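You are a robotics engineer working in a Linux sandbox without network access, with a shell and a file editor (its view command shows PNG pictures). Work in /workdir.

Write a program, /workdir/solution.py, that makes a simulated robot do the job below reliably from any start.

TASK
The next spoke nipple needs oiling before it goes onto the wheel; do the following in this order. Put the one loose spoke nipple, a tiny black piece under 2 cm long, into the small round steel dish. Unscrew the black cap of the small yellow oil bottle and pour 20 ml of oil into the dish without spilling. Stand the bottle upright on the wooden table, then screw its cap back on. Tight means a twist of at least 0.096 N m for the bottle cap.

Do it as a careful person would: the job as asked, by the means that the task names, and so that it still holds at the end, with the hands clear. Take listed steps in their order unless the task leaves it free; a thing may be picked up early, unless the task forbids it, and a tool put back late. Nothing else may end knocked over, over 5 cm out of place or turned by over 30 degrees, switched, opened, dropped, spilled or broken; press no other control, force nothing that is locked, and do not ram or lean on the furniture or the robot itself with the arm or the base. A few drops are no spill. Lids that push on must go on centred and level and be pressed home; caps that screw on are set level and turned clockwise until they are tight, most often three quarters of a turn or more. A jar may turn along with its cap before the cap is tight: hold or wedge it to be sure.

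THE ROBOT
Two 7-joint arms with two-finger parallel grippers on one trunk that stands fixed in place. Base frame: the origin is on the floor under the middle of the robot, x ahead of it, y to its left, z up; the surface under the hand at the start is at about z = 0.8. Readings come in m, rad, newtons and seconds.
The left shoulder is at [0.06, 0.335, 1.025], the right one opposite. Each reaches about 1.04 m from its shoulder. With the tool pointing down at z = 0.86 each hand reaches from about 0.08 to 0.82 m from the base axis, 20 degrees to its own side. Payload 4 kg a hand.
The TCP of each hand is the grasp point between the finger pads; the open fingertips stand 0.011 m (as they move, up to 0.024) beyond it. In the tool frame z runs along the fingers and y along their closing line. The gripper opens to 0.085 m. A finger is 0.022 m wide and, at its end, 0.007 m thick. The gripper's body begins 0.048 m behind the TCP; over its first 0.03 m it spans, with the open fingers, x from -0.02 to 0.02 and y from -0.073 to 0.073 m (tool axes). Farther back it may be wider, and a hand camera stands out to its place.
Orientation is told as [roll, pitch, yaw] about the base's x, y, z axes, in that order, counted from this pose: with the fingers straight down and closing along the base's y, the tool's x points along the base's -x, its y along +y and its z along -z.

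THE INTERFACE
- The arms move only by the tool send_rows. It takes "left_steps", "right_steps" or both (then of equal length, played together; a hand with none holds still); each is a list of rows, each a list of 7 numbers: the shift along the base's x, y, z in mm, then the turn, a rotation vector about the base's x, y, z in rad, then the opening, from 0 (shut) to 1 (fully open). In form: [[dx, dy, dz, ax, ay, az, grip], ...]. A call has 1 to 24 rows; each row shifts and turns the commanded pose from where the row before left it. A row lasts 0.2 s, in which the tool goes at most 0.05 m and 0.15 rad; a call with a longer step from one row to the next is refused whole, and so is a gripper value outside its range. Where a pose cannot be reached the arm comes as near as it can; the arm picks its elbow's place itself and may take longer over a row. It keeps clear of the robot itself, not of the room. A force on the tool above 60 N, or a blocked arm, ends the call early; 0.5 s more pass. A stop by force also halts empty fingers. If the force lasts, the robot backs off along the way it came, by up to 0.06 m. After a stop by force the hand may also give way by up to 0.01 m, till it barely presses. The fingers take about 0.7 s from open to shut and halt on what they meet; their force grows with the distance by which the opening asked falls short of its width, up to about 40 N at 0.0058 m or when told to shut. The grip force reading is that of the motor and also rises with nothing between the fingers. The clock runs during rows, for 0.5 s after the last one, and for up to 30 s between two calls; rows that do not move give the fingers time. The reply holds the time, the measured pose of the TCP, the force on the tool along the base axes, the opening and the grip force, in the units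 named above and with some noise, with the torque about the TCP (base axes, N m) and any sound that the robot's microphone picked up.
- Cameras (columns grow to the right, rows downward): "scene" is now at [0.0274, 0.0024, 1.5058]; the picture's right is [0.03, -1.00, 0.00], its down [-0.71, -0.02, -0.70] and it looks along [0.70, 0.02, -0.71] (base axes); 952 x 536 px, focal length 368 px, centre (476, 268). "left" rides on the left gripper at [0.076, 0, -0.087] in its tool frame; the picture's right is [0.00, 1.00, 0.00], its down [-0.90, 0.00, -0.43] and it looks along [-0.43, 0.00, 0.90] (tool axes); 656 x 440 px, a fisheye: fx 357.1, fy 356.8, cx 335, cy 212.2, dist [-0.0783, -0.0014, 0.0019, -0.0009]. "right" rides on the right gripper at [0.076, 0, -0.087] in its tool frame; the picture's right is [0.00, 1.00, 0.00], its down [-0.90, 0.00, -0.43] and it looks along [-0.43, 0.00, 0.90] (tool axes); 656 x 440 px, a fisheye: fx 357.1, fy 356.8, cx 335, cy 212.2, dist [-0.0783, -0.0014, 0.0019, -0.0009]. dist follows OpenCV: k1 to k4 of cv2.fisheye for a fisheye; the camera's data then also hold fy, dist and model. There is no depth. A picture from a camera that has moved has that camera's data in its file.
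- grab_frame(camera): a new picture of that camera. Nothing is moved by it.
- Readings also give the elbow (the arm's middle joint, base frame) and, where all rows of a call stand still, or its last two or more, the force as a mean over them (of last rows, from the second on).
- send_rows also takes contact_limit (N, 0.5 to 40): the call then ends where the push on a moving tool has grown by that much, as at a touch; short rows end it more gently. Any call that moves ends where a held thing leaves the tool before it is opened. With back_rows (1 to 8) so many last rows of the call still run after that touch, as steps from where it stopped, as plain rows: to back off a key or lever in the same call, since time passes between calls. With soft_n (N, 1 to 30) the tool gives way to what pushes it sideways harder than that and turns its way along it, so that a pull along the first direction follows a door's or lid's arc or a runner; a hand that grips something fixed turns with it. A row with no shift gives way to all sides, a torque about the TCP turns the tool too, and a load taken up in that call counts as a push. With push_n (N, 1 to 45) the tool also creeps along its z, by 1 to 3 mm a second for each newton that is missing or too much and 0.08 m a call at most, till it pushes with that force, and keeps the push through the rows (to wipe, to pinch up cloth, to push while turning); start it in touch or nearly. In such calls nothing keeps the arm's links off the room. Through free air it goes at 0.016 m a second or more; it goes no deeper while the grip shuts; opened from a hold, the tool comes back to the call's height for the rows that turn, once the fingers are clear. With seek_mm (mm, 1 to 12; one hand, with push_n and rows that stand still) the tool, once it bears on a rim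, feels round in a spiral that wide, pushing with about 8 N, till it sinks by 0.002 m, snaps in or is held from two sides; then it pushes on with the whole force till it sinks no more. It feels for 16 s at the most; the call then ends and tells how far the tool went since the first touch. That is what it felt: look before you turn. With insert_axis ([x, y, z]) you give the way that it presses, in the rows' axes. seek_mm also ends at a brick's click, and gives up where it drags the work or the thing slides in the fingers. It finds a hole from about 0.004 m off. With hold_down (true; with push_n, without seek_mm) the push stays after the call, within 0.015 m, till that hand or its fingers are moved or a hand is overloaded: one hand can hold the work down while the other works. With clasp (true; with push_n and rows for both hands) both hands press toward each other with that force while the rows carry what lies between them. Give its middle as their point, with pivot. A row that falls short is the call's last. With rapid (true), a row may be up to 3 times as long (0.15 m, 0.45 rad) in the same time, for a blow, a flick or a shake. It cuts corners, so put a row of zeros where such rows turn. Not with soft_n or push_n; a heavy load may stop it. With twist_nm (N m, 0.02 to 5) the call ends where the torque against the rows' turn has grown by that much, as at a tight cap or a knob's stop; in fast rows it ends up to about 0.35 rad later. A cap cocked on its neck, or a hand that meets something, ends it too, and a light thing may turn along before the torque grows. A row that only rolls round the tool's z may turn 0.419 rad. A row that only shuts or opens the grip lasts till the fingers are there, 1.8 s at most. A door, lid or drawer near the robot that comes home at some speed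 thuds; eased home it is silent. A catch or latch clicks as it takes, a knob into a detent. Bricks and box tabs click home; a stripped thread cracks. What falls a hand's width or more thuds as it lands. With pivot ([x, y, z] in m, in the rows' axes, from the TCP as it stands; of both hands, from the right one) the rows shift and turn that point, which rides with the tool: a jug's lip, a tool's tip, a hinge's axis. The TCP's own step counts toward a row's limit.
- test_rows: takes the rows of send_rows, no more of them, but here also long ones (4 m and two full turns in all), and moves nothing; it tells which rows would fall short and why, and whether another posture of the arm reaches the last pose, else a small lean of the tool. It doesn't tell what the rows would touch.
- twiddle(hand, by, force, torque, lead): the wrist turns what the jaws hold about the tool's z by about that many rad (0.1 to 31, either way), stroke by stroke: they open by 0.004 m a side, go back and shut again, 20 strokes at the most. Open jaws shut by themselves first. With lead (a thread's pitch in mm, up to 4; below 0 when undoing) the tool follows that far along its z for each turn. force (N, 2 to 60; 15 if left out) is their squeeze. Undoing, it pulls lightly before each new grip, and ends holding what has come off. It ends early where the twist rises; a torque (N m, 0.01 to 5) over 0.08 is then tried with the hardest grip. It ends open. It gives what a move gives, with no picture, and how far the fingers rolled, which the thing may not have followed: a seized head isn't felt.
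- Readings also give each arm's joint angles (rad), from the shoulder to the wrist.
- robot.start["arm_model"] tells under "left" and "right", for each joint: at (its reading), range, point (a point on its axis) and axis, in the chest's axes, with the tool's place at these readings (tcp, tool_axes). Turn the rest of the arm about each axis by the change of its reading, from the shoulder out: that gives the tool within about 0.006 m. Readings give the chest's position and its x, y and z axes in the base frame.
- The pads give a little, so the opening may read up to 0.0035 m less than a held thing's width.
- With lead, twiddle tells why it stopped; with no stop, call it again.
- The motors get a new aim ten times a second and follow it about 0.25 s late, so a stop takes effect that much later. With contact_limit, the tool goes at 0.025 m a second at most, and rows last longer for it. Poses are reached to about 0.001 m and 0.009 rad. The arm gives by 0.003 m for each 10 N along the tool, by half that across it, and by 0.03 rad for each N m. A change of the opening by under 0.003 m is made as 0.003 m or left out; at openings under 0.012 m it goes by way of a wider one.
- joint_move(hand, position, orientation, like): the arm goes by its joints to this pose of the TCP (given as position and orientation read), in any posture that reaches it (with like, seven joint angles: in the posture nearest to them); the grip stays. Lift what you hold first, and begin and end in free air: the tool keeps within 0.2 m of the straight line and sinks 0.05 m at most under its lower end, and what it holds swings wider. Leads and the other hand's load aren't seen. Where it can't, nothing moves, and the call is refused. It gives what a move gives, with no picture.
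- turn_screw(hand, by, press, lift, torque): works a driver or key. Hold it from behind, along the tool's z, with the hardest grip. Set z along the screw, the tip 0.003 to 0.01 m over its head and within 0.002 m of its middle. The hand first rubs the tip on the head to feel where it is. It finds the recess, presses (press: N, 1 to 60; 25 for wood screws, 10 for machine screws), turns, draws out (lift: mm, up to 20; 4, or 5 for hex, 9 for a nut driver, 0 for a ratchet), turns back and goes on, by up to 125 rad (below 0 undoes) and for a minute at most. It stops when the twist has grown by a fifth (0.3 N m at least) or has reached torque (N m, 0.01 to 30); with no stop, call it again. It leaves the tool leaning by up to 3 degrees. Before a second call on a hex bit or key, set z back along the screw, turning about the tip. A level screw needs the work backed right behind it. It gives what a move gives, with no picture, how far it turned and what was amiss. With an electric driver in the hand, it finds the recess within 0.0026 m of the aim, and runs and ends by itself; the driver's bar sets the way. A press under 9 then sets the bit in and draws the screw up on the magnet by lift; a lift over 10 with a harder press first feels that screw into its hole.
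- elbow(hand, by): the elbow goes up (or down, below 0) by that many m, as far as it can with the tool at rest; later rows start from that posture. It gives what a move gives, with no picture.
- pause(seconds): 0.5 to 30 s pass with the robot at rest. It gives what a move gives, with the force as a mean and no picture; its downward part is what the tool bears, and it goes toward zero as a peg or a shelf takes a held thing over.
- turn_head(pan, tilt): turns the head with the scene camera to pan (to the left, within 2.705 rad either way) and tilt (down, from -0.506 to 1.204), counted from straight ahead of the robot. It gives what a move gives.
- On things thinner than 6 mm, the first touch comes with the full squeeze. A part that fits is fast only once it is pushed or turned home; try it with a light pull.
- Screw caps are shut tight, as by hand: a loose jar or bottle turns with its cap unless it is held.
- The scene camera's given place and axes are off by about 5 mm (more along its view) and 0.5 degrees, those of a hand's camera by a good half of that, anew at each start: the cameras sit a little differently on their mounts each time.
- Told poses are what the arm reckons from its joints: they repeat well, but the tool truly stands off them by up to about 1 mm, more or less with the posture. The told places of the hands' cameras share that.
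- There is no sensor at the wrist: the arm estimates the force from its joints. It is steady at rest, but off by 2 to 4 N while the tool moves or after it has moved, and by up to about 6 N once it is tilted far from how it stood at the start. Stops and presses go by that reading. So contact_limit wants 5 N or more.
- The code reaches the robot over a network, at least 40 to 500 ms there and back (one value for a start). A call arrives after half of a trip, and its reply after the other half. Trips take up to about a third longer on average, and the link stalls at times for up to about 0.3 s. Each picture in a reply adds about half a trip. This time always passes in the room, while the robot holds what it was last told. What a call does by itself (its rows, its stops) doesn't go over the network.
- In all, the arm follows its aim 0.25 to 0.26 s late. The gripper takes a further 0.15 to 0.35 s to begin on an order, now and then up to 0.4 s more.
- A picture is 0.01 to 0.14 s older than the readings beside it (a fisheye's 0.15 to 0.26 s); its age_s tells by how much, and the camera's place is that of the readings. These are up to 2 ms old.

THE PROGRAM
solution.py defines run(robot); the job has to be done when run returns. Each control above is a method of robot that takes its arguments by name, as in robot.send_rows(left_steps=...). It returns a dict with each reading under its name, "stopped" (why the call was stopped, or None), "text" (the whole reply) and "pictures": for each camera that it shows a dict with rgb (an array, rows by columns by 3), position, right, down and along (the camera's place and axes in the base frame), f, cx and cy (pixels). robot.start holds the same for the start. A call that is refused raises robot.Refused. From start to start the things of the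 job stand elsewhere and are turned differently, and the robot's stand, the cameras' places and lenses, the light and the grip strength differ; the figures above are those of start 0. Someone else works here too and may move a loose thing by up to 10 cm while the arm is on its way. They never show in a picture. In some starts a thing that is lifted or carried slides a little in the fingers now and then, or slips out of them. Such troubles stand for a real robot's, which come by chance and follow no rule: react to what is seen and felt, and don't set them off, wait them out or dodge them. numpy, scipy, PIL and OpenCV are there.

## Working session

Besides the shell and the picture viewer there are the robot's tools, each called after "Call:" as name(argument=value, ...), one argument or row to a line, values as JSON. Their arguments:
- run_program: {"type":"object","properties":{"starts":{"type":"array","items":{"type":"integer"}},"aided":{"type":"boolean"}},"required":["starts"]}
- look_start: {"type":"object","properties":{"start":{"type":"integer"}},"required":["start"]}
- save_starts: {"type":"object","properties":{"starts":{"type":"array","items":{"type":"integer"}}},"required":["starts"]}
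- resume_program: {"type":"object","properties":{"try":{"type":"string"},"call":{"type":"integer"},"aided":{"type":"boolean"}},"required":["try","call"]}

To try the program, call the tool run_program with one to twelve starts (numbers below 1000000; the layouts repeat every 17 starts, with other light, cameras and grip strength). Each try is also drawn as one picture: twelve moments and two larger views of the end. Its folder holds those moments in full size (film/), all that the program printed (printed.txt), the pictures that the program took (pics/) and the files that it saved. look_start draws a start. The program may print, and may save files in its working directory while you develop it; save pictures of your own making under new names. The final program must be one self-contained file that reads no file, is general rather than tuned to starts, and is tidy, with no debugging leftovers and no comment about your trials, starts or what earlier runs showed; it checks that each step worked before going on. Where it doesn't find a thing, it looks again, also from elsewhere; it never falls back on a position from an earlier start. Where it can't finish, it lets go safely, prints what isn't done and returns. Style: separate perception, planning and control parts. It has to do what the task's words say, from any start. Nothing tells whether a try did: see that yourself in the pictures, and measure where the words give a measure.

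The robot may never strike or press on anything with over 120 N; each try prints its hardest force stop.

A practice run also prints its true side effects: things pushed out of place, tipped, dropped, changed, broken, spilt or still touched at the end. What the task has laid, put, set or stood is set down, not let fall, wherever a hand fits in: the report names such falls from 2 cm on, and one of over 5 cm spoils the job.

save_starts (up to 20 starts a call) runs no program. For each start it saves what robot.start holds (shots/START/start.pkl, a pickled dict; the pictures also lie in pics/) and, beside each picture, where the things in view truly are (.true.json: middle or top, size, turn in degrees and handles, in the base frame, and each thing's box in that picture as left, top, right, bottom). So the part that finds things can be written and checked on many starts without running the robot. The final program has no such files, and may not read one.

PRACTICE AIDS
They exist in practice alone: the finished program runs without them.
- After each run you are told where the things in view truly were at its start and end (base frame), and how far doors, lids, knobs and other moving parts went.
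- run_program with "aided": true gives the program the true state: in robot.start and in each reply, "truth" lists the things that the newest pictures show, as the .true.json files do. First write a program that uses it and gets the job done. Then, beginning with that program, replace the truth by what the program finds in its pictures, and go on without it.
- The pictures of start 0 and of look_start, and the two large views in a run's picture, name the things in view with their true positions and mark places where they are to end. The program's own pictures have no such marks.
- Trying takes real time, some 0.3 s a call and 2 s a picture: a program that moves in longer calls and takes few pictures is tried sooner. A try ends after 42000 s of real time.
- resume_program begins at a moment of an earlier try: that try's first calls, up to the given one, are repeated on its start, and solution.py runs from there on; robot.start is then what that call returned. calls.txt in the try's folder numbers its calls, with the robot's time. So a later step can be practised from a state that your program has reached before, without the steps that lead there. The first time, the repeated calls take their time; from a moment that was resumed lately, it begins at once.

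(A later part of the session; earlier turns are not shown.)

```bash
cd /workdir; cat dev/src/a_head.py dev/src/b_see.py | tail -n +331
```

```text
def see_nipple(view, area=WORK_AREA, lone=True):
    return dark_spots(view, TABLE + 0.003, area, length=0.0165, width=0.005, lone=lone)


def shows_nipple_in_dish(view, rim):
    spots = dark_spots(view, rim[2] - 0.01, around(rim, 0.06), length=0.0165, width=0.005, lone=False)
    dbg("in dish", spots[:3]) #DBG
    return any(apart(spot.place, rim) < 0.032 and spot.score > 0.2 for spot in spots)


def fit_dish(view, guess, slide=0):
    """The middle of the dish's rim, from its outline against the wood."""
    def outline(middle):
        return [view.edge(circle(middle, DISH_RADIUS), middle, view.warm, 0.12)]

    guess = at_height(guess, DISH_RIM)
    return Sighting(*fit_outline(outline, guess, [0.006, 0.006, 0.0003], slide, view.span(0.002, guess)))


def see_dish(view, area=WORK_AREA):
    """Sightings of a ring of grey wall, as wide as the dish, with wood outside and a bright floor inside."""
    flat = Map(view, DISH_RIM - 0.003, 0.002, area)
    steel = ndimage.uniform_filter(np.clip(1.4 - 1.6 * flat.warmth / flat.wood, 0, 1), 2)
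    steel[~flat.seen] = 0.5
    response = 0.0
    for way in circle(np.zeros(3), 1 / flat.step, 24)[:, :2]:
        inside, outside = (ndimage.shift(steel, -radius * way, order=0, cval=0.5) for radius in (0.036, 0.049))
        response = response + np.clip(2 * (inside - outside), 0, 1) / 24
    sightings = []
    for place, height in flat.peaks(ndimage.gaussian_filter(response, 1), 0.25):
        fit = fit_dish(view, place, slide=6)
        wall = sample(view.rgb, view.project(circle(fit.place - 0.003 * UP, DISH_RADIUS - 0.005)))
        floor = sample(view.rgb, view.project(circle(fit.place - DISH_DEPTH * UP, 0.018)))
        grey = abs(np.median(warmth(wall)) - 0.2 * flat.wood) < 0.13
        if grey and np.median(floor[:, :2]) > 0.3 * np.median(flat.light[flat.seen]):
            sightings.append(Sighting(fit.place, fit.score * min(height / 0.5, 1)))
    return sorted(sightings, key=lambda s: -s.score)


class Round:
    """Points on a body of revolution; angles count from the side that faces the camera."""

    def __init__(self, camera, foot, axis):
        self.foot, self.axis = foot, axis
        self.height = (camera.place - foot) @ axis
        outward = camera.place - foot - self.height * axis
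        self.distance = np.linalg.norm(outward)
        self.front = outward / self.distance
        self.side = np.cross(axis, self.front)

    def at(self, radius, height, angle):
        radius, height, angle = (np.asarray(value, float)[..., None]
                                 for value in np.broadcast_arrays(radius, height, angle))
        return self.foot + height * self.axis + radius * (np.cos(angle) * self.front + np.sin(angle) * self.side)

    def flank(self, lower, upper, count, side):
        """The silhouette of the cone between two (radius, height) pairs."""
        radius, height = np.linspace(lower, upper, count).T
        taper = (lower[0] - upper[0]) / (upper[1] - lower[1])
        cosine = (radius - taper * (self.height - height)) / self.distance
        return self.at(radius, height, side * np.arccos(np.clip(cosine, -0.95, 0.95)))


def bottle_outline(view, foot, axis, capped, elevation, cap_top=CAP_TOP):
    """Label, shoulder, collar and cap or neck, as far as they show from this elevation."""
    body, arc = Round(view, foot, axis), np.linspace(-1, 1, 24)
    collar = arc * (1.2 if elevation > 0.3 else 0.6)
    radius, top, image, least = ((CAP_RADIUS, cap_top, view.light, 0.5) if capped
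                                 else (NECK_RADIUS, NECK_TOP, view.pale, 0.25))
    edges = [view.edge(body.at(BOTTLE_RADIUS, 0.0557, 1.1 * arc), body.at(0, 0.07, 1.1 * arc), view.pale, 0.4),
             view.edge(body.at(0.0087, 0.0766, collar), body.at(0.0077, 0.0776, collar), view.light, 0.5)]
    if elevation < 0.9:
        edges.append(view.edge(body.at(BOTTLE_RADIUS, 0.0103, 0.8 * arc),
                               body.at(BOTTLE_RADIUS, 0.007, 0.8 * arc), view.pale, 0.4))
    if elevation > 0.2:
        edges.append(view.edge(body.at(radius - 0.0003, top, np.pi + 1.1 * arc), body.at(0, 0.088, 0), image, least))
    for side in (-1, 1):
        edges.append(view.edge(body.flank((BOTTLE_RADIUS, 0.056), (BOTTLE_RADIUS, 0.059), 5, side),
                               body.at(0, 0.058, 0), view.pale, 0.25))
        edges.append(view.edge(body.flank((radius, 0.084), (radius, top - 0.003), 10, side),
                               body.at(0, 0.088, 0), image, least))
        if elevation < 0.75:
            edges.append(view.edge(body.flank((0.0153, 0.063), (0.0071, 0.072), 10, side),
                                   body.at(0, 0.063, 0), view.pale, 0.25))
    return edges


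def elevation_over(view, foot, axis):
    return np.arcsin(unit(view.place - foot - 0.06 * axis) @ axis)


def fit_standing_bottle(view, guess, capped, doubt=0.003):
    """The foot of the bottle that stands within `doubt` of the guess."""
    guess = at_height(guess, TABLE)
    elevation = elevation_over(view, guess, UP)
    slide, play = view.span(np.array([doubt, 0.0012]), guess + 0.07 * UP)
    return Sighting(*fit_outline(lambda foot: bottle_outline(view, foot, UP, capped, elevation),
                                 guess, [0.008, 0.008, 0.0004], np.clip(slide, 3, 24), play))


def measure_cap_top(view, foot):
    """How high the cap's top is over the foot of the standing bottle."""
    elevation = elevation_over(view, foot, UP)
    fits = [fit_outline(lambda p: bottle_outline(view, p[:3], UP, True, elevation, p[3]),
                        [*foot, CAP_TOP + lift], [0.003, 0.003, 0.0004, 0.003])
            for lift in (0.0, 0.002, 0.004, 0.007, 0.010)]
    return max(fits, key=lambda fit: fit[1])[0][3]


def fit_held_bottle(view, tool, held, capped):
    """Follows the bottle, which may have slid or swung between the pads; also gives the fit's score."""
    elevation = elevation_over(view, *held.in_base(tool))

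    def changed(change):
        axis = turn([0, *change[3:]]) @ held.axis
        return Held(held.at(SIDE_GRIP) + change[:3] - SIDE_GRIP * axis, axis)

    def outline(change):
        return bottle_outline(view, *changed(change).in_base(tool), capped, elevation)

    fits = []
    for x, z, swing in [(0, 0, 0), (0, 0, -0.15), (0, 0, 0.15), *circle(np.zeros(3), 0.013, 6)]:
        fits.append(fit_outline(outline, [x, 0, z, swing, 0], [0.004, 0.001, 0.004, 0.1, 0.02], slide=24, play=3))
        if fits[-1][1] > 0.8:
            break
    change, share = max(fits, key=lambda fit: fit[1] - 0.2 * abs(fit[0][3]))
    return changed(change), share


def cap_outline(view, foot, axis):
    """The silhouette of the cap, which is dark against the wood."""
    cap, arc = Round(view, foot, axis), np.linspace(-1.1, 1.1, 18)
    lines = [cap.at(CAP_RADIUS - 0.0003, 0, arc + np.pi * (cap.height < 0)),
             cap.at(CAP_RADIUS - 0.0003, CAP_HEIGHT, arc + np.pi * (cap.height > CAP_HEIGHT))]
    lines += [cap.flank((CAP_RADIUS, 0.002), (CAP_RADIUS, CAP_HEIGHT - 0.002), 12, side) for side in (-1, 1)]
    return [view.edge(line, cap.at(0, CAP_HEIGHT / 2, 0), view.light, 0.5) for line in lines]


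def fit_held_cap(view, tool, held):
    """Follows the cap, which may have slid between the pads, by its two ends and the edge of its lit top."""
    def outline(shift):
        foot, axis = Held(held.foot + shift, held.axis).in_base(tool)
        cap = Round(view, foot, axis)
        top_edge = cap.at(CAP_RADIUS - 0.0003, CAP_HEIGHT, np.linspace(-1.1, 1.1, 18))
        return cap_outline(view, foot, axis)[:2] + [view.edge(top_edge, cap.at(0, 0, 0), view.light, 0.3)]

    fits = [fit_outline(outline, [0, 0, slid], [0.001, 0.0004, 0.002], slide=9) for slid in (0.0, 0.004, 0.009)]
    shift, share = max(fits, key=lambda fit: fit[1] - 20 * np.linalg.norm(fit[0]))
    return Held(held.foot + shift, held.axis), share


def fit_loose_cap(view, guess):
    """The middle and axis of the cap on the table: upright, lying, or upside down with its bore as a dark hole."""
    def fit(start):
        def outline(p):
            axis = turn(p[3] * UP) @ start
            foot = p[:3] - CAP_HEIGHT / 2 * axis
            edges = cap_outline(view, foot, axis)
            if axis[2] < -0.5:
                edges[0] = view.edge(circle(foot, CAP_BORE, 30), foot, view.light, 0.5)
            return edges

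        best, share = fit_outline(outline, [*guess, 0], [0.003, 0.003, 0.001, 0.2], slide=12)
        return Sighting(best[:3], share, turn(best[3] * UP) @ start)

    cap = max(map(fit, [UP, -UP, *circle(np.zeros(3), 1, 12)[:6]]), key=lambda s: s.score)
    if abs(cap.axis[2]) < 0.5:
        return cap
    bore, rim = (sample(view.light, view.project(circle(cap.place + CAP_HEIGHT / 2 * UP, radius)))
                 for radius in (0.004, 0.0075))
    return cap._replace(axis=UP if np.percentile(bore, 15) > 0.65 * np.median(rim) else -UP)


def see_cap(view, area=WORK_AREA):
    """Sightings of a dark, colourless thing of the cap's shape with wood round it."""
    flat = Map(view, TABLE + CAP_HEIGHT / 2, 0.002, area)
    colourless = (flat.warmth < 0.45 * flat.wood) | ~flat.seen
    dark = colourless & (flat.darkness(0.04) > 0.15)
    response = flat.mean(dark, 0, 0.009) - flat.mean(colourless, 0.020, 0.028)
    fits = [(fit_loose_cap(view, place), height) for place, height in flat.peaks(response, 0.4)]
    return sorted((fit._replace(score=fit.score * min(height / 0.8, 1)) for fit, height in fits), key=lambda s: -s.score)


def shows_cap_on_bottle(view, foot):
    return fit_standing_bottle(view, foot, True).score > fit_standing_bottle(view, foot, False).score


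def yellow_patches(view, z, area):
    """Where patches as large as the bottle's shoulder, and yellower than the wood, lie at height z."""
    yellow = ndimage.gaussian_filter(-0.1 * view.pale, 1.0)
    wood = np.percentile(yellow, 75)
    places = []
    for excess in (0.2, 0.13, 0.07):
        labels, _ = ndimage.label((yellow > wood + excess) & (view.light > 7))
        for label, box in enumerate(ndimage.find_objects(labels), 1):
            pixels = np.argwhere(labels[box] == label)[:, ::-1] + [box[1].start, box[0].start]
            place = view.on_plane(pixels.mean(0), z)
            size = len(pixels) * (np.linalg.norm(place - view.place) / view.focal[0]) ** 2
            inside = all(low < value < high for value, (low, high) in zip(place, area))
            if inside and 1.5e-4 < size < 2e-3 and all(apart(place, known) > 0.006 for known in places):
                places.append(place)
    return places[:10]


def see_bottle(view, area=WORK_AREA, capped=True):
    sightings, patches = [], yellow_patches(view, TABLE + 0.063, area)
    fits = [fit_standing_bottle(view, place, capped, doubt=0.012) for place in patches]
    for fit in sorted(fits, key=lambda s: -s.score):
        if fit.score > 0.25 and all(apart(fit.place, known.place) > 0.04 for known in sightings):
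            sightings.append(fit)
    return sightings


def agree(sightings):
    """Merges sightings of the same place from several pictures, the best supported first."""
    merged = []
    for sighting in sorted(sightings, key=lambda s: -s.score):
        near = [i for i, known in enumerate(merged) if apart(known.place, sighting.place) < 0.025]
        if near:
            merged[near[0]] = merged[near[0]]._replace(score=merged[near[0]].score + sighting.score)
        else:
            merged.append(sighting)
    return sorted(merged, key=lambda s: -s.score)


def bare_wood(view):
    """Places on the table, 1 cm apart, with nothing but wood around them."""
    flat = Map(view, TABLE, 0.002)
    free = flat.mean(flat.not_wood(flat.darkness(0.015)), 0, 0.04) < 0.01
    return flat.points[::5, ::5][free[::5, ::5]]


# ======================================================================================
# Perception: the oil in the dish
# ======================================================================================

class Gauge:
    """Reads the oil in the dish (ml) by comparing pictures with one of the dry dish from the same side."""

    DEPTHS = np.arange(0.002, 0.0115, 0.0001)
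    WALL = np.array([circle(-depth * UP, 0.0395 - 0.75 * depth, 180) for depth in DEPTHS])
    FLOOR = np.concatenate([circle(-DISH_DEPTH * UP, 0.026 * np.sqrt(share), 60)
                            for share in np.linspace(0.03, 1, 16)])
    BY_YELLOW = ((0.3, 0.6, 0.87, 1.5), (3.0, 12.2, 20.0, 38.0))
    BY_DEPTH = ((0.002, 0.0055, 0.0105), (36.0, 20.0, 0.0))

    def __init__(self, view, rim):
        self.dry_wall = self.brightness(view, rim + self.WALL)
        self.dry_floor = self.brightness(view, rim + self.FLOOR)

    @staticmethod
    def brightness(view, points):
        return np.log(sample(view.rgb, view.project(points)) + 4)

    @staticmethod
    def clear(view, points, balls):
        """Which points are in the picture and not behind one of the (middle, radius) balls."""
        clear = view.shows(view.project(points))
        for middle, radius in balls:
            clear &= np.linalg.norm(np.cross(unit(points - view.place), middle - view.place), axis=-1) > radius
        return clear

    def by_colour(self, view, rim, balls):
        """From how much blue the oil takes out of the floor's colour; it reads low while oil runs in."""
        usable = self.clear(view, rim + self.FLOOR, balls)
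        if usable.mean() < 0.1:
            raise Setback("the dish's floor is hidden")
        loss = (self.dry_floor - self.brightness(view, rim + self.FLOOR))[usable]
        yellow = loss[:, 2] - loss[:, 1]
        self.info = (np.mean(yellow > 0.15), np.median(yellow)) #DBG
        if np.median(yellow) < self.BY_YELLOW[0][0]:
            return self.BY_YELLOW[1][0] * np.mean(yellow > 0.15)
        return np.interp(np.median(yellow), *self.BY_YELLOW)

    def by_level(self, view, rim, balls):
        """From how far under the rim the wall turns dark; it reads true only when the oil is at rest."""
        loss = (self.dry_wall - self.brightness(view, rim + self.WALL))[..., ::2].sum(-1)
        darkening = ndimage.gaussian_filter(loss, (4, 2), order=(1, 0), mode=("nearest", "wrap"))
        top, bottom = view.project(rim + self.WALL[[0, -1]])
        spans = np.linalg.norm(top - bottom, axis=-1)
        usable = self.clear(view, rim + self.WALL[::15], balls).all(0) & (spans > 0.45 * spans.max())
        if not usable.any():
            raise Setback("the dish's wall is hidden")
        depth = self.DEPTHS[np.median(darkening[:, usable], axis=1).argmax()]
        self.info += (depth * 1000, usable.sum()) #DBG
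        return np.interp(depth, *self.BY_DEPTH)
```

```bash
cd /workdir; cat dev/src/c_plan.py dev/src/d_ctl.py; ls runs/026_start73 runs/026_start73/pics
```

```text
# ======================================================================================
# Planning
# ======================================================================================

SIDE_LEAN = np.radians(75)
TIPPING_LEAN = np.radians(65)
LOW_HEIGHT = TABLE + 0.07
CLEAR_HEIGHT = TABLE + 0.16
CAP_IN_HAND = Held(np.array([0.0, 0.0, CAP_HEIGHT + 0.009]), -UP)
STAND_BY_HEIGHT = TABLE + 0.18
PARKED = {"left": np.array([0.42, 0.42, 1.08]), "right": np.array([0.42, -0.33, 1.08])}
PARKED_JOINTS = {"left": [-0.2, 0.2, 0.0, 1.55, 0.0, 1.4, 2.55], "right": [0.0, 0.2, 0.0, 1.55, 0.0, 1.4, 2.6]}
LOOKOUTS = {"left": ((0.45, 0.30), (0.40, 0.10), (0.60, 0.20), (0.36, 0.42)),
            "right": ((0.45, -0.20), (0.40, 0.0), (0.60, -0.10), (0.42, -0.36))}


def facing(yaw, lean=0.0):
    """Tool axes: fingers down, turned by `yaw`, then leaning towards the camera's side."""
    return turn(yaw * UP) @ turn([0, lean, 0]) @ TOOL_DOWN


def wrist_reach(hand, pose):
    return np.linalg.norm(pose.place - WRIST_TO_TCP * pose.axes[:, 2] - SHOULDERS[hand])


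def within_reach(hand, place):
    return apart(place, SHOULDERS[hand]) < 0.79


def greatest_yaw(place):
    """How far to the left the right wrist can turn over this place."""
    outward = place - SHOULDERS["right"]
    return np.arctan2(outward[1], outward[0]) + 0.05


def from_above(place, yaw=0.0, hand="right"):
    """Fingers down at a place, leaning outward only as far as the arm's length demands."""
    yaw = min(yaw, greatest_yaw(place)) if hand == "right" else yaw + 0.6
    hinge = np.cross(unit(at_height(place - SHOULDERS[hand], 0)), UP)
    for lean in np.arange(0, 0.8, 0.04):
        pose = Pose(place, turn(lean * hinge) @ facing(yaw))
        if wrist_reach(hand, pose) < 0.70:
            break
    return pose


def parked(hand):
    return Pose(PARKED[hand], facing(0.8 if hand == "left" else -0.5))


def tips_at(place, yaw=0.0):
    """The pose from above that puts the nearly shut fingertips of the right hand at a place."""
    axes = from_above(place + FINGER_REACH * UP, yaw).axes
    return Pose(place - FINGER_REACH * axes[:, 2], axes)


def raised(pose, by):
    return Pose(pose.place + by * UP, pose.axes)


def pinch_yaw(thing, dish):
    """A yaw at which the fingers close across a lying thing and miss the dish."""
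    limit, heading = greatest_yaw(thing.place), np.arctan2(thing.axis[1], thing.axis[0])
    yaws = [limit - (limit - heading - slant) % np.pi for slant in (0, 0.4, -0.4, 0.8, -0.8, np.pi / 2)]

    def room(yaw):
        tips = [thing.place + facing(yaw) @ [x, y, 0] for x in (-0.011, 0.011) for y in (-0.022, 0.022)]
        return min(apart(tips, dish).min() - DISH_RADIUS, 0.003)

    return max(yaws, key=room)


def setting_down(cap, spot):
    """The pose that sets the held cap on a spot: level if it is upright in the hand, else so that it tips over."""
    axes = facing(-np.pi / 2, 0.0 if cap.axis[2] < -0.7 else TIPPING_LEAN)
    return Pose(spot + CAP_RADIUS * UP - axes @ cap.at(CAP_HEIGHT / 2), axes)


def from_the_side(foot, yaw, back=0.0, up=0.0):
    """The left hand round the bottle that stands at `foot`, or `back` from there along its fingers."""
    axes = facing(yaw, SIDE_LEAN)
    return Pose(at_height(foot, TABLE + SIDE_GRIP + up) - (0.004 + back) * axes[:, 2], axes)


def side_yaw(foot, dish=None):
    """The yaw from which the left hand gets at a place with most ease, and how awkward it is."""
    def awkwardness(yaw):
        behind = from_the_side(foot, yaw, back=0.08)
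        near, far = wrist_reach("left", from_the_side(foot, yaw)), wrist_reach("left", behind)
        cost = (yaw - np.pi / 2) ** 2 + (max(0.36 - near, 0) / 0.06) ** 2 + (max(far - 0.66, 0) / 0.04) ** 2
        if dish is not None:
            cost += (max(0.10 - apart_from_line(dish, foot, from_the_side(foot, yaw, back=0.17).place), 0) / 0.06) ** 2
        return cost

    yaw = min(np.radians(np.arange(45, 151, 5)), key=awkwardness)
    return yaw, awkwardness(yaw)


def work_spot(bottle, dish, free, keep_off):
    """Where both hands can work on the bottle: where it stands, else on bare wood near the dish.

    `keep_off` lists (place, distance) pairs.
    """
    def suits(place, margin):
        return ((apart(place, SHOULDERS["right"]) < 0.63 - margin)
                & np.all([apart(place, thing) > room + 2 * margin for thing, room in keep_off], axis=0))

    if suits(bottle, 0.0):
        return bottle
    free = free[suits(free, 0.015)]
    if not len(free):
        raise Setback("there is no free place for the bottle")
    way = apart(free, bottle) + 0.5 * apart(free, dish)
    nearest = np.argsort(way)[:300:4]
    return free[min(nearest, key=lambda i: way[i] + 0.2 * side_yaw(free[i], dish)[1])]


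def upright(held, axes, foot):
    """The pose near `axes` in which a held thing stands level with its foot at a place."""
    axes = turn(np.cross(axes @ held.axis, UP)) @ axes
    axes = turn(np.cross(axes @ held.axis, UP)) @ axes
    return Pose(foot - axes @ held.foot, axes)


def past_the_dish(start, end, dish):
    """Places to go through from start to end, so that nothing is carried over the dish."""
    if apart_from_line(dish, start, end) > 0.07 or min(apart(start, dish), apart(end, dish)) < 0.08:
        return [end]
    aside = unit(np.cross(at_height(end - start, 0), UP))
    ways = [at_height(dish + side * 0.09 * aside, end[2]) for side in (-1, 1)]
    return [max(ways, key=lambda way: -abs(way[0] - 0.47)), end]


class Pouring:
    """Poses of the left hand that tip the bottle about its lip, with the lip over the dish."""

    LIP_HEIGHT = TABLE + 0.058
    FINGERS = np.array([[x, y, z] for x in (-0.011, 0.011) for y in (-0.034, 0.034) for z in (-0.02, 0.022)])

    def __init__(self, dish):
        self.dish = dish
        self.yaw = side_yaw(dish + [-0.04, 0, 0])[0]
        self.axes = turn((self.yaw - np.pi / 2) * UP)
        self.lookout = from_above(at_height(dish, TABLE + 0.075) + self.axes @ [0.046, -0.10, 0], self.yaw - np.pi / 2)

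    def beside(self, held):
        """The bottle upright, next to the dish and out of the view into it."""
        foot = at_height(self.dish, DISH_RIM + 0.02) + self.axes @ [-0.035, 0.058, 0]
        return upright(held, facing(self.yaw, SIDE_LEAN), foot)

    def pose(self, held, roll):
        axes = facing(self.yaw, SIDE_LEAN) @ turn([0, 0, -roll])
        foot, axis = axes @ held.foot, axes @ held.axis
        lip = foot + NECK_TOP * axis - NECK_RADIUS * np.sin(roll) * np.cross(axis, unit(np.cross(UP, axis) + 1e-9))
        belly = min(foot[2], foot[2] + 0.059 * axis[2]) - BOTTLE_RADIUS * np.linalg.norm(axis[:2])
        lowest = min(belly, (self.FINGERS @ axes.T)[:, 2].min())
        room_to_slide = 0.02 * max(np.cos(roll), 0)
        height = max(self.LIP_HEIGHT, DISH_RIM + 0.009 + room_to_slide + lip[2] - lowest)
        return Pose(at_height(self.dish, height) + self.axes @ [-0.006, 0, 0] - lip, axes)


def further_roll(roll, missing):
    """How much further to tip for the missing ml; a degree gives less once the bottle's foot runs dry."""
    ml_a_degree = np.interp(np.degrees(roll), (99, 105, 115), (2.4, 1.3, 0.7))
    return np.radians(np.clip(missing / ml_a_degree, 0.4, 3.0))


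def bottle_and_fingers(tool, held):
    """Balls (middle, radius) that enclose the held bottle and the fingers round it."""
    foot, axis = held.in_base(tool)
    sections = ((0.015, 0.025), (0.035, 0.023), (0.055, 0.022), (0.068, 0.014), (0.077, 0.011), (0.089, 0.010))
    return ([(foot + height * axis, radius) for height, radius in sections]
            + [(tool.place + tool.axes @ [0, y, z], 0.018) for y in (-0.027, 0.027) for z in (0.012, -0.01, -0.03)])


# ======================================================================================
# Control
# ======================================================================================

ROW_TIME = 0.2
ROWS_A_CALL = 24
WRIST_AT_EASE = 1.5


def eased_rows(shift, twist, speed, rate):
    """Steps (mm, rad) that add up to a move and begin and end gently."""
    rows = max(np.linalg.norm(shift) / speed, np.linalg.norm(twist) / rate) / ROW_TIME
    count = 1
    while True:
        weights = np.minimum(np.minimum(np.arange(count) + 1, count - np.arange(count)) / 3, 1)
        if weights.sum() >= rows:
            return np.outer(weights / weights.sum(), [*(1000 * shift), *twist])
        count += 1


class Rig:
    """The robot and its newest readings."""

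    def __init__(self, robot):
        self.robot = robot
        self.readings = dict(robot.start)

    def call(self, control, **arguments):
        try:
            reply = getattr(self.robot, control)(**arguments)
        except self.robot.Refused as refusal:
            raise Setback(f"{control} was refused: {refusal}") from refusal
        self.readings.update(reply)
        dbg_call(self, control, arguments, reply) #DBG
        return reply

    def picture(self, camera):
        return self.call("grab_frame", camera=camera)["pictures"][camera]


class Hand:
    """One arm with its gripper and its camera."""

    def __init__(self, rig, name, thinnest_load):
        self.rig, self.name, self.thinnest_load = rig, name, thinnest_load
        self.opening = 1.0
        self.mount, self.mount_score = np.zeros(6), 0.0
        self.newest_view = None

    def reading(self, what):
        return self.rig.readings[f"{self.name}_{what}"]

    @property
    def pose(self):
        axes = Rotation.from_euler("xyz", self.reading("orientation")).as_matrix() @ TOOL_DOWN
        return Pose(np.array(self.reading("position")), axes)

    @property
    def holding(self):
        return self.opening == 0 and self.reading("grip_width") > self.thinnest_load

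    def view(self, picture):
        """A picture of this hand's camera; with the fingers open it also refines the camera's mount."""
        if self.mount_score < 0.95 and self.reading("grip_width") > FULL_OPENING - 0.0005:
            mount, score = measure_mount(picture, self.pose)
            if score > self.mount_score:
                self.mount, self.mount_score = mount, score
                dbg("mount", self.name, mount * 1000, score) #DBG
        self.newest_view = View(picture, self.mount)
        return self.newest_view

    def look(self):
        return self.view(self.rig.picture(self.name))

    def send(self, steps, **options):
        rows = [[*map(float, step), self.opening] for step in steps]
        return self.rig.call("send_rows", **{f"{self.name}_steps": rows}, **options)

    def twist_to(self, before, after):
        """The turn between two orientations, the long way round where the wrist's stop is in the short one."""
        twist = turn_between(before, after)
        roll = twist @ before[:, 2] * (1 if self.name == "left" else -1)
        if abs(roll) > 1.8 and abs(self.reading("joint angles")[6] + roll - WRIST_AT_EASE) > np.pi:
            return twist - 2 * np.pi * unit(twist)
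        return twist

    def play(self, steps, goal, tolerance):
        for first in range(0, len(steps), ROWS_A_CALL):
            stopped = self.send(steps[first:first + ROWS_A_CALL])["stopped"]
            if stopped:
                raise Setback(f"the {self.name} hand was {stopped}")
        if np.linalg.norm(self.pose.place - goal.place) > tolerance:
            raise Setback(f"the {self.name} hand fell short of its place")

    def move(self, *poses, speed=0.2, rate=0.7, opening=None):
        """Goes through the poses in straight lines."""
        self.opening = self.opening if opening is None else opening
        steps = [eased_rows(after.place - before.place, self.twist_to(before.axes, after.axes), speed, rate)
                 for before, after in zip((self.pose, *poses), poses)]
        self.play(np.concatenate(steps), poses[-1], 0.03)

    def follow(self, poses):
        """Goes through poses that lie close together, one in each row."""
        self.play([[*(1000 * (after.place - before.place)), *turn_between(before.axes, after.axes)]
                   for before, after in zip((self.pose, *poses), poses)], poses[-1], 0.008)

    def settle(self, pose):
        """Goes to a pose nearby and takes out what is left of the error."""
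        for _ in range(3):
            self.move(pose, speed=0.06, rate=0.4)
            if np.linalg.norm(self.pose.place - pose.place) < 0.0006:
                return

    def rise(self, height=CLEAR_HEIGHT, **options):
        """Goes straight up to a height, unless it is there already."""
        if self.pose.place[2] < height - 0.005:
            self.move(raised(self.pose, height - self.pose.place[2]), **options)

    def take_posture(self, pose, joint_angles):
        """Goes to a pose high in the air, with the joints near these angles."""
        orientation = Rotation.from_matrix(pose.axes @ TOOL_DOWN).as_euler("xyz")
        self.rig.call("joint_move", hand=self.name, position=pose.place.tolist(),
                      orientation=orientation.tolist(), like=joint_angles)
        dbg("posture", self.name, np.round(self.reading("joint angles"), 2), self.pose.place) #DBG

    def unwind(self):
        """Rolls the wrist back to where it has room to turn both ways."""
        roll = (WRIST_AT_EASE - self.reading("joint angles")[6]) * (1 if self.name == "left" else -1)
        if abs(roll) > 1.0:
            self.play(eased_rows(np.zeros(3), roll * self.pose.axes[:, 2], 1.0, 1.5), self.pose, 0.01)

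    def feel_down(self, lowest, expected):
        """Lowers the TCP till it touches, at about the expected height or under it; tells whether it did."""
        for _ in range(3):
            way = self.pose.place[2] - lowest
            count = int(np.clip(way / 0.002, 1, ROWS_A_CALL))
            if not self.send([[0, 0, -1000 * way / count, 0, 0, 0]] * count, contact_limit=5.5)["stopped"]:
                return False
            if self.pose.place[2] < expected + 0.003:
                break
        return True

    def is_held_back(self):
        """Pulls lightly upward; if that meets resistance, it goes back down."""
        start = self.pose
        stopped = self.send([[0, 0, 1.5, 0, 0, 0]] * 8, contact_limit=8)["stopped"]
        dbg("pull", stopped, self.pose.place[2] - start.place[2]) #DBG
        if stopped and self.holding:
            self.move(start, speed=0.03)
        return bool(stopped) and self.holding

    def pinch(self, grasp, clearance):
        """Feels for the table with the open fingertips, backs off a little and shuts them."""
        self.settle(raised(grasp, 0.008))
        if not self.feel_down(grasp.place[2] - 0.008, grasp.place[2]):
            raise Setback("the fingers did not meet the table")
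        self.move(raised(self.pose, clearance))
        opening = self.opening
        if not self.thinnest_load < self.grip(0.0) < 0.021:
            self.grip(opening)
            raise Setback("the fingers missed what they were to pinch")

    def grip(self, opening):
        """Opens or shuts the fingers and gives their width."""
        self.opening = opening
        self.send([[0] * 6])
        return self.reading("grip_width")

    def twiddle(self, by, **options):
        """Turns what lies between the fingers; gives how far they rolled and why they stopped."""
        text = self.rig.call("twiddle", hand=self.name, by=by, **options)["text"]
        told = dict(line.split(": ", 1) for line in text.splitlines() if ": " in line)
        why = told.get("stopped", "")
        self.opening = 0.0 if "still held" in why else min(self.reading("grip_width") / FULL_OPENING, 1.0)
        return float(told.get("fingers rolled", 0)), why


runs/026_start73:
calls.txt
film
film.png
log.txt
pics
printed.txt
solution.py

runs/026_start73/pics:
000_left.json
000_left.png
000_right.json
000_right.png
000_scene.json
000_scene.png
005_right.json
005_right.png
008_right.json
008_right.png
010_right.json
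010_right.png
022_right.json
022_right.png
025_right.json
025_right.png
028_right.json
028_right.png
030_right.json
030_right.png
032_right.json
032_right.png
034_left.json
034_left.png
035_right.json
035_right.png
036_scene.json
036_scene.png
038_right.json
038_right.png
040_right.json
040_right.png
043_right.json
043_right.png
045_right.json
045_right.png
047_right.json
047_right.png
050_right.json
050_right.png
052_right.json
052_right.png
054_right.json
054_right.png
057_right.json
057_right.png
059_right.json
059_right.png
```

```bash
cd /workdir/dev; cat mont.py; python3 - <<'E'
from PIL import Image
d='/workdir/runs/026_start73/pics/'
n=['025','028','038','047','050','059']
im=Image.new('RGB',(656*3,440*2))
for i,k in enumerate(n):
    im.paste(Image.open(d+k+'_right.png'),(656*(i%3),440*(i//3)))
im.save('/tmp/a.png')
E
```

```text
import sys
from PIL import Image, ImageDraw
def mont(paths,out,cols=3,scale=1.0,crop=None):
    ims=[Image.open(p).convert('RGB') for p in paths]
    if crop: ims=[i.crop(crop) for i in ims]
    w=int(max(i.width for i in ims)*scale); h=int(max(i.height for i in ims)*scale)
    rows=(len(ims)+cols-1)//cols
    W=Image.new('RGB',(w*cols,h*rows))
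    for k,(i,p) in enumerate(zip(ims,paths)):
        i=i.resize((int(i.width*scale),int(i.height*scale)),Image.BICUBIC)
        ImageDraw.Draw(i).text((3,3),p.split('/')[-1],fill=(255,0,255))
        W.paste(i,((k%cols)*w,(k//cols)*h))
    W.save(out)
if __name__=='__main__':
    import argparse
    a=argparse.ArgumentParser(); a.add_argument('paths',nargs='+'); a.add_argument('-o',default='/tmp/a.png'); a.add_argument('-c',type=int,default=3); a.add_argument('-s',type=float,default=1.0); a.add_argument('--crop')
    x=a.parse_args(); mont(x.paths,x.o,x.c,x.s,tuple(map(int,x.crop.split(','))) if x.crop else None)
```

View /tmp/a.png

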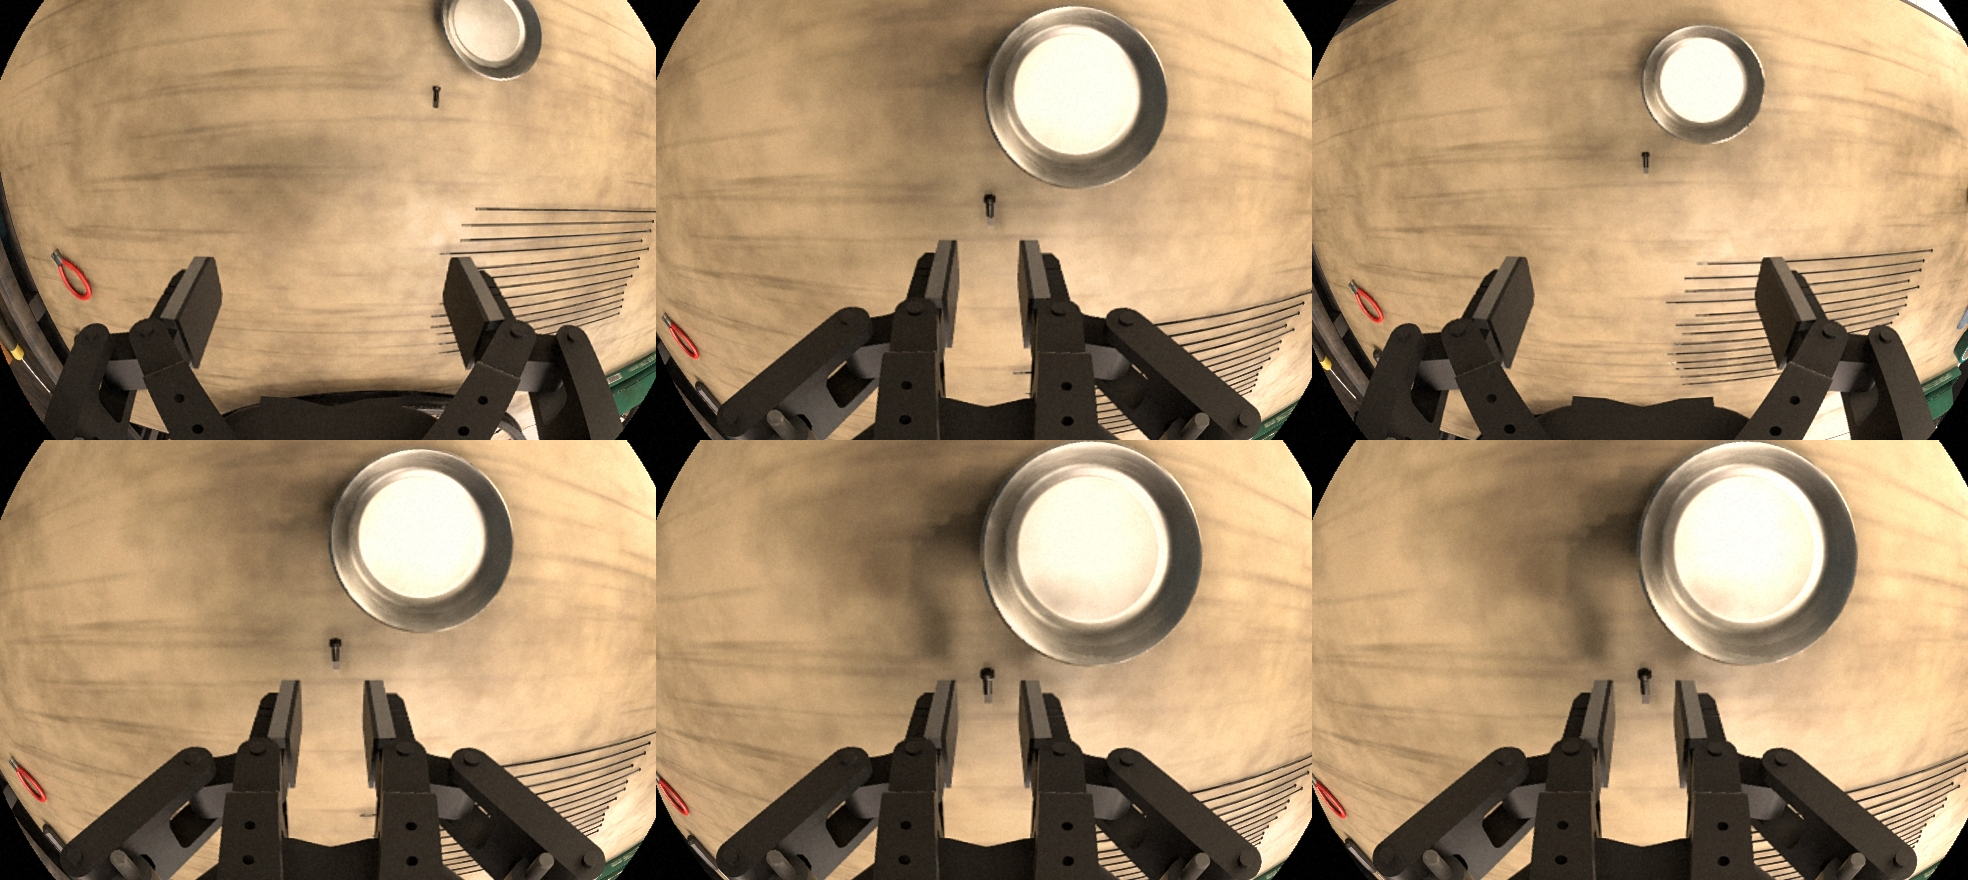

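```bash
cd /workdir/dev; python3 - <<'E'
from PIL import Image
d='/workdir/runs/026_start73/pics/'
n=[('008',(334,206)),('010',(334,245)),('028',(334,206)),('040',(334,210)),('047',(334,210)),('050',(334,245)),('059',(334,245)),('038',(334,162))]
im=Image.new('RGB',(400*4,400*2))
for i,(k,(x,y)) in enumerate(n):
    im.paste(Image.open(d+k+'_right.png').crop((x-40,y-40,x+40,y+40)).resize((400,400),Image.BICUBIC),(400*(i%4),400*(i//4)))
im.save('/tmp/a.png')
E
cat geo.py | head -40; cat tdet.py | head -60
```

```text
import numpy as np, json, cv2
from PIL import Image
def load(path):
    d=json.load(open(path.replace('.png','.json')))
    d={k:(np.array(v) if isinstance(v,list) else v) for k,v in d.items()}
    d['rgb']=np.array(Image.open(path).convert('RGB'))
    return d
def project(c,P):
    P=np.asarray(P,float)-c['position']
    x,y,z=P@c['right'],P@c['down'],P@c['along']
    if c.get('model')=='fisheye':
        r=np.hypot(x,y)+1e-12; t=np.arctan2(r,z); k=c['dist']
        td=t*(1+k[0]*t**2+k[1]*t**4+k[2]*t**6+k[3]*t**8)
        return np.stack([c['cx']+c['f']*td*x/r,c['cy']+c['fy']*td*y/r],-1)
    return np.stack([c['cx']+c['f']*x/z,c['cy']+c['f']*y/z],-1)
def ray(c,uv):
    uv=np.asarray(uv,float)
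    x=(uv[...,0]-c['cx'])/c['f']; y=(uv[...,1]-c['cy'])/c.get('fy',c['f'])
    if c.get('model')=='fisheye':
        td=np.hypot(x,y)+1e-12; t=td.copy(); k=c['dist']
        for _ in range(10): t=td/(1+k[0]*t**2+k[1]*t**4+k[2]*t**6+k[3]*t**8)
        s=np.sin(t)/td; v=np.stack([x*s,y*s,np.cos(t)],-1)
    else:
        v=np.stack([x,y,np.ones_like(x)],-1); v/=np.linalg.norm(v,axis=-1,keepdims=True)
    return v@np.array([c['right'],c['down'],c['along']])
def sample(img,uv):
    return cv2.remap(img.astype(np.float32),uv[...,0].astype(np.float32),uv[...,1].astype(np.float32),cv2.INTER_LINEAR)
def ortho(c,ctr,z,half,n):
    g=np.linspace(half,-half,n); X,Y=np.meshgrid(g,g,indexing='ij')
    P=np.stack([ctr[0]+X,ctr[1]+Y,np.full_like(X,z)],-1)
    return sample(c['rgb'],project(c,P))
def circle(ctr,r,z,n=120):
    a=np.linspace(0,2*np.pi,n,endpoint=False)
    return np.stack([ctr[0]+r*np.cos(a),ctr[1]+r*np.sin(a),np.full(n,z)],-1)
import pickle,json,time,sys,glob,os
exec(open('/workdir/dev/src/a_head.py').read()+open('/workdir/dev/src/b_see.py').read())
dbg=lambda *a:None
np.set_printoptions(precision=1,suppress=True,linewidth=200)
def pose(d,h): return Pose(np.array(d[h+'_position']),Rotation.from_euler('xyz',d[h+'_orientation']).as_matrix()@TOOL_DOWN)
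E={'n':[],'d':[],'b':[]}
for s in sorted(int(os.path.basename(p)) for p in glob.glob('/workdir/shots/*')):
    d=pickle.load(open(f'/workdir/shots/{s}/start.pkl','rb')); T={}
    for c in ('left','right','scene'):
        for t in json.load(open(f'/workdir/shots/{s}/pics/000_{c}.true.json'))['things']: T[t['name']]=t
    tr={'n':np.array(T['lacing table']['top'])+[-0.133,-0.191,0.002],'d':np.array(T['nipple dish']['centre']),'b':np.array(T['oil bottle']['centre'])}
    t0=time.time(); M={h:measure_mount(d['pictures'][h],pose(d,h)) for h in ('left','right')}
    V=[View(d['pictures'][h],M[h][0]) for h in M]+[View(d['pictures']['scene'])]
    line='%2d q %.2f %.2f'%(s,M['left'][1],M['right'][1])
    for k,f in (('n',see_nipple),('d',see_dish),('b',see_bottle)):
        S=[f(v) for v in V]; line+=' | '+k
        for i,ss in enumerate(S):
            good=[q for q in ss if apart(q.place,tr[k])<0.02]; bad=[q for q in ss if apart(q.place,tr[k])>=0.02]
            line+=' %2d/%2d'%(100*good[0].score if good else 0,100*bad[0].score if bad else 0)
            if good and i<2: E[k].append(apart(good[0].place,tr[k]))
        A=agree(sum(S,[]))
        line+=' OK' if A and apart(A[0].place,tr[k])<0.02 else ' **'
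    print(line,'%.1fs'%(time.time()-t0))
for k in E: print(k,np.percentile(E[k],[50,90,100])*1000)
```

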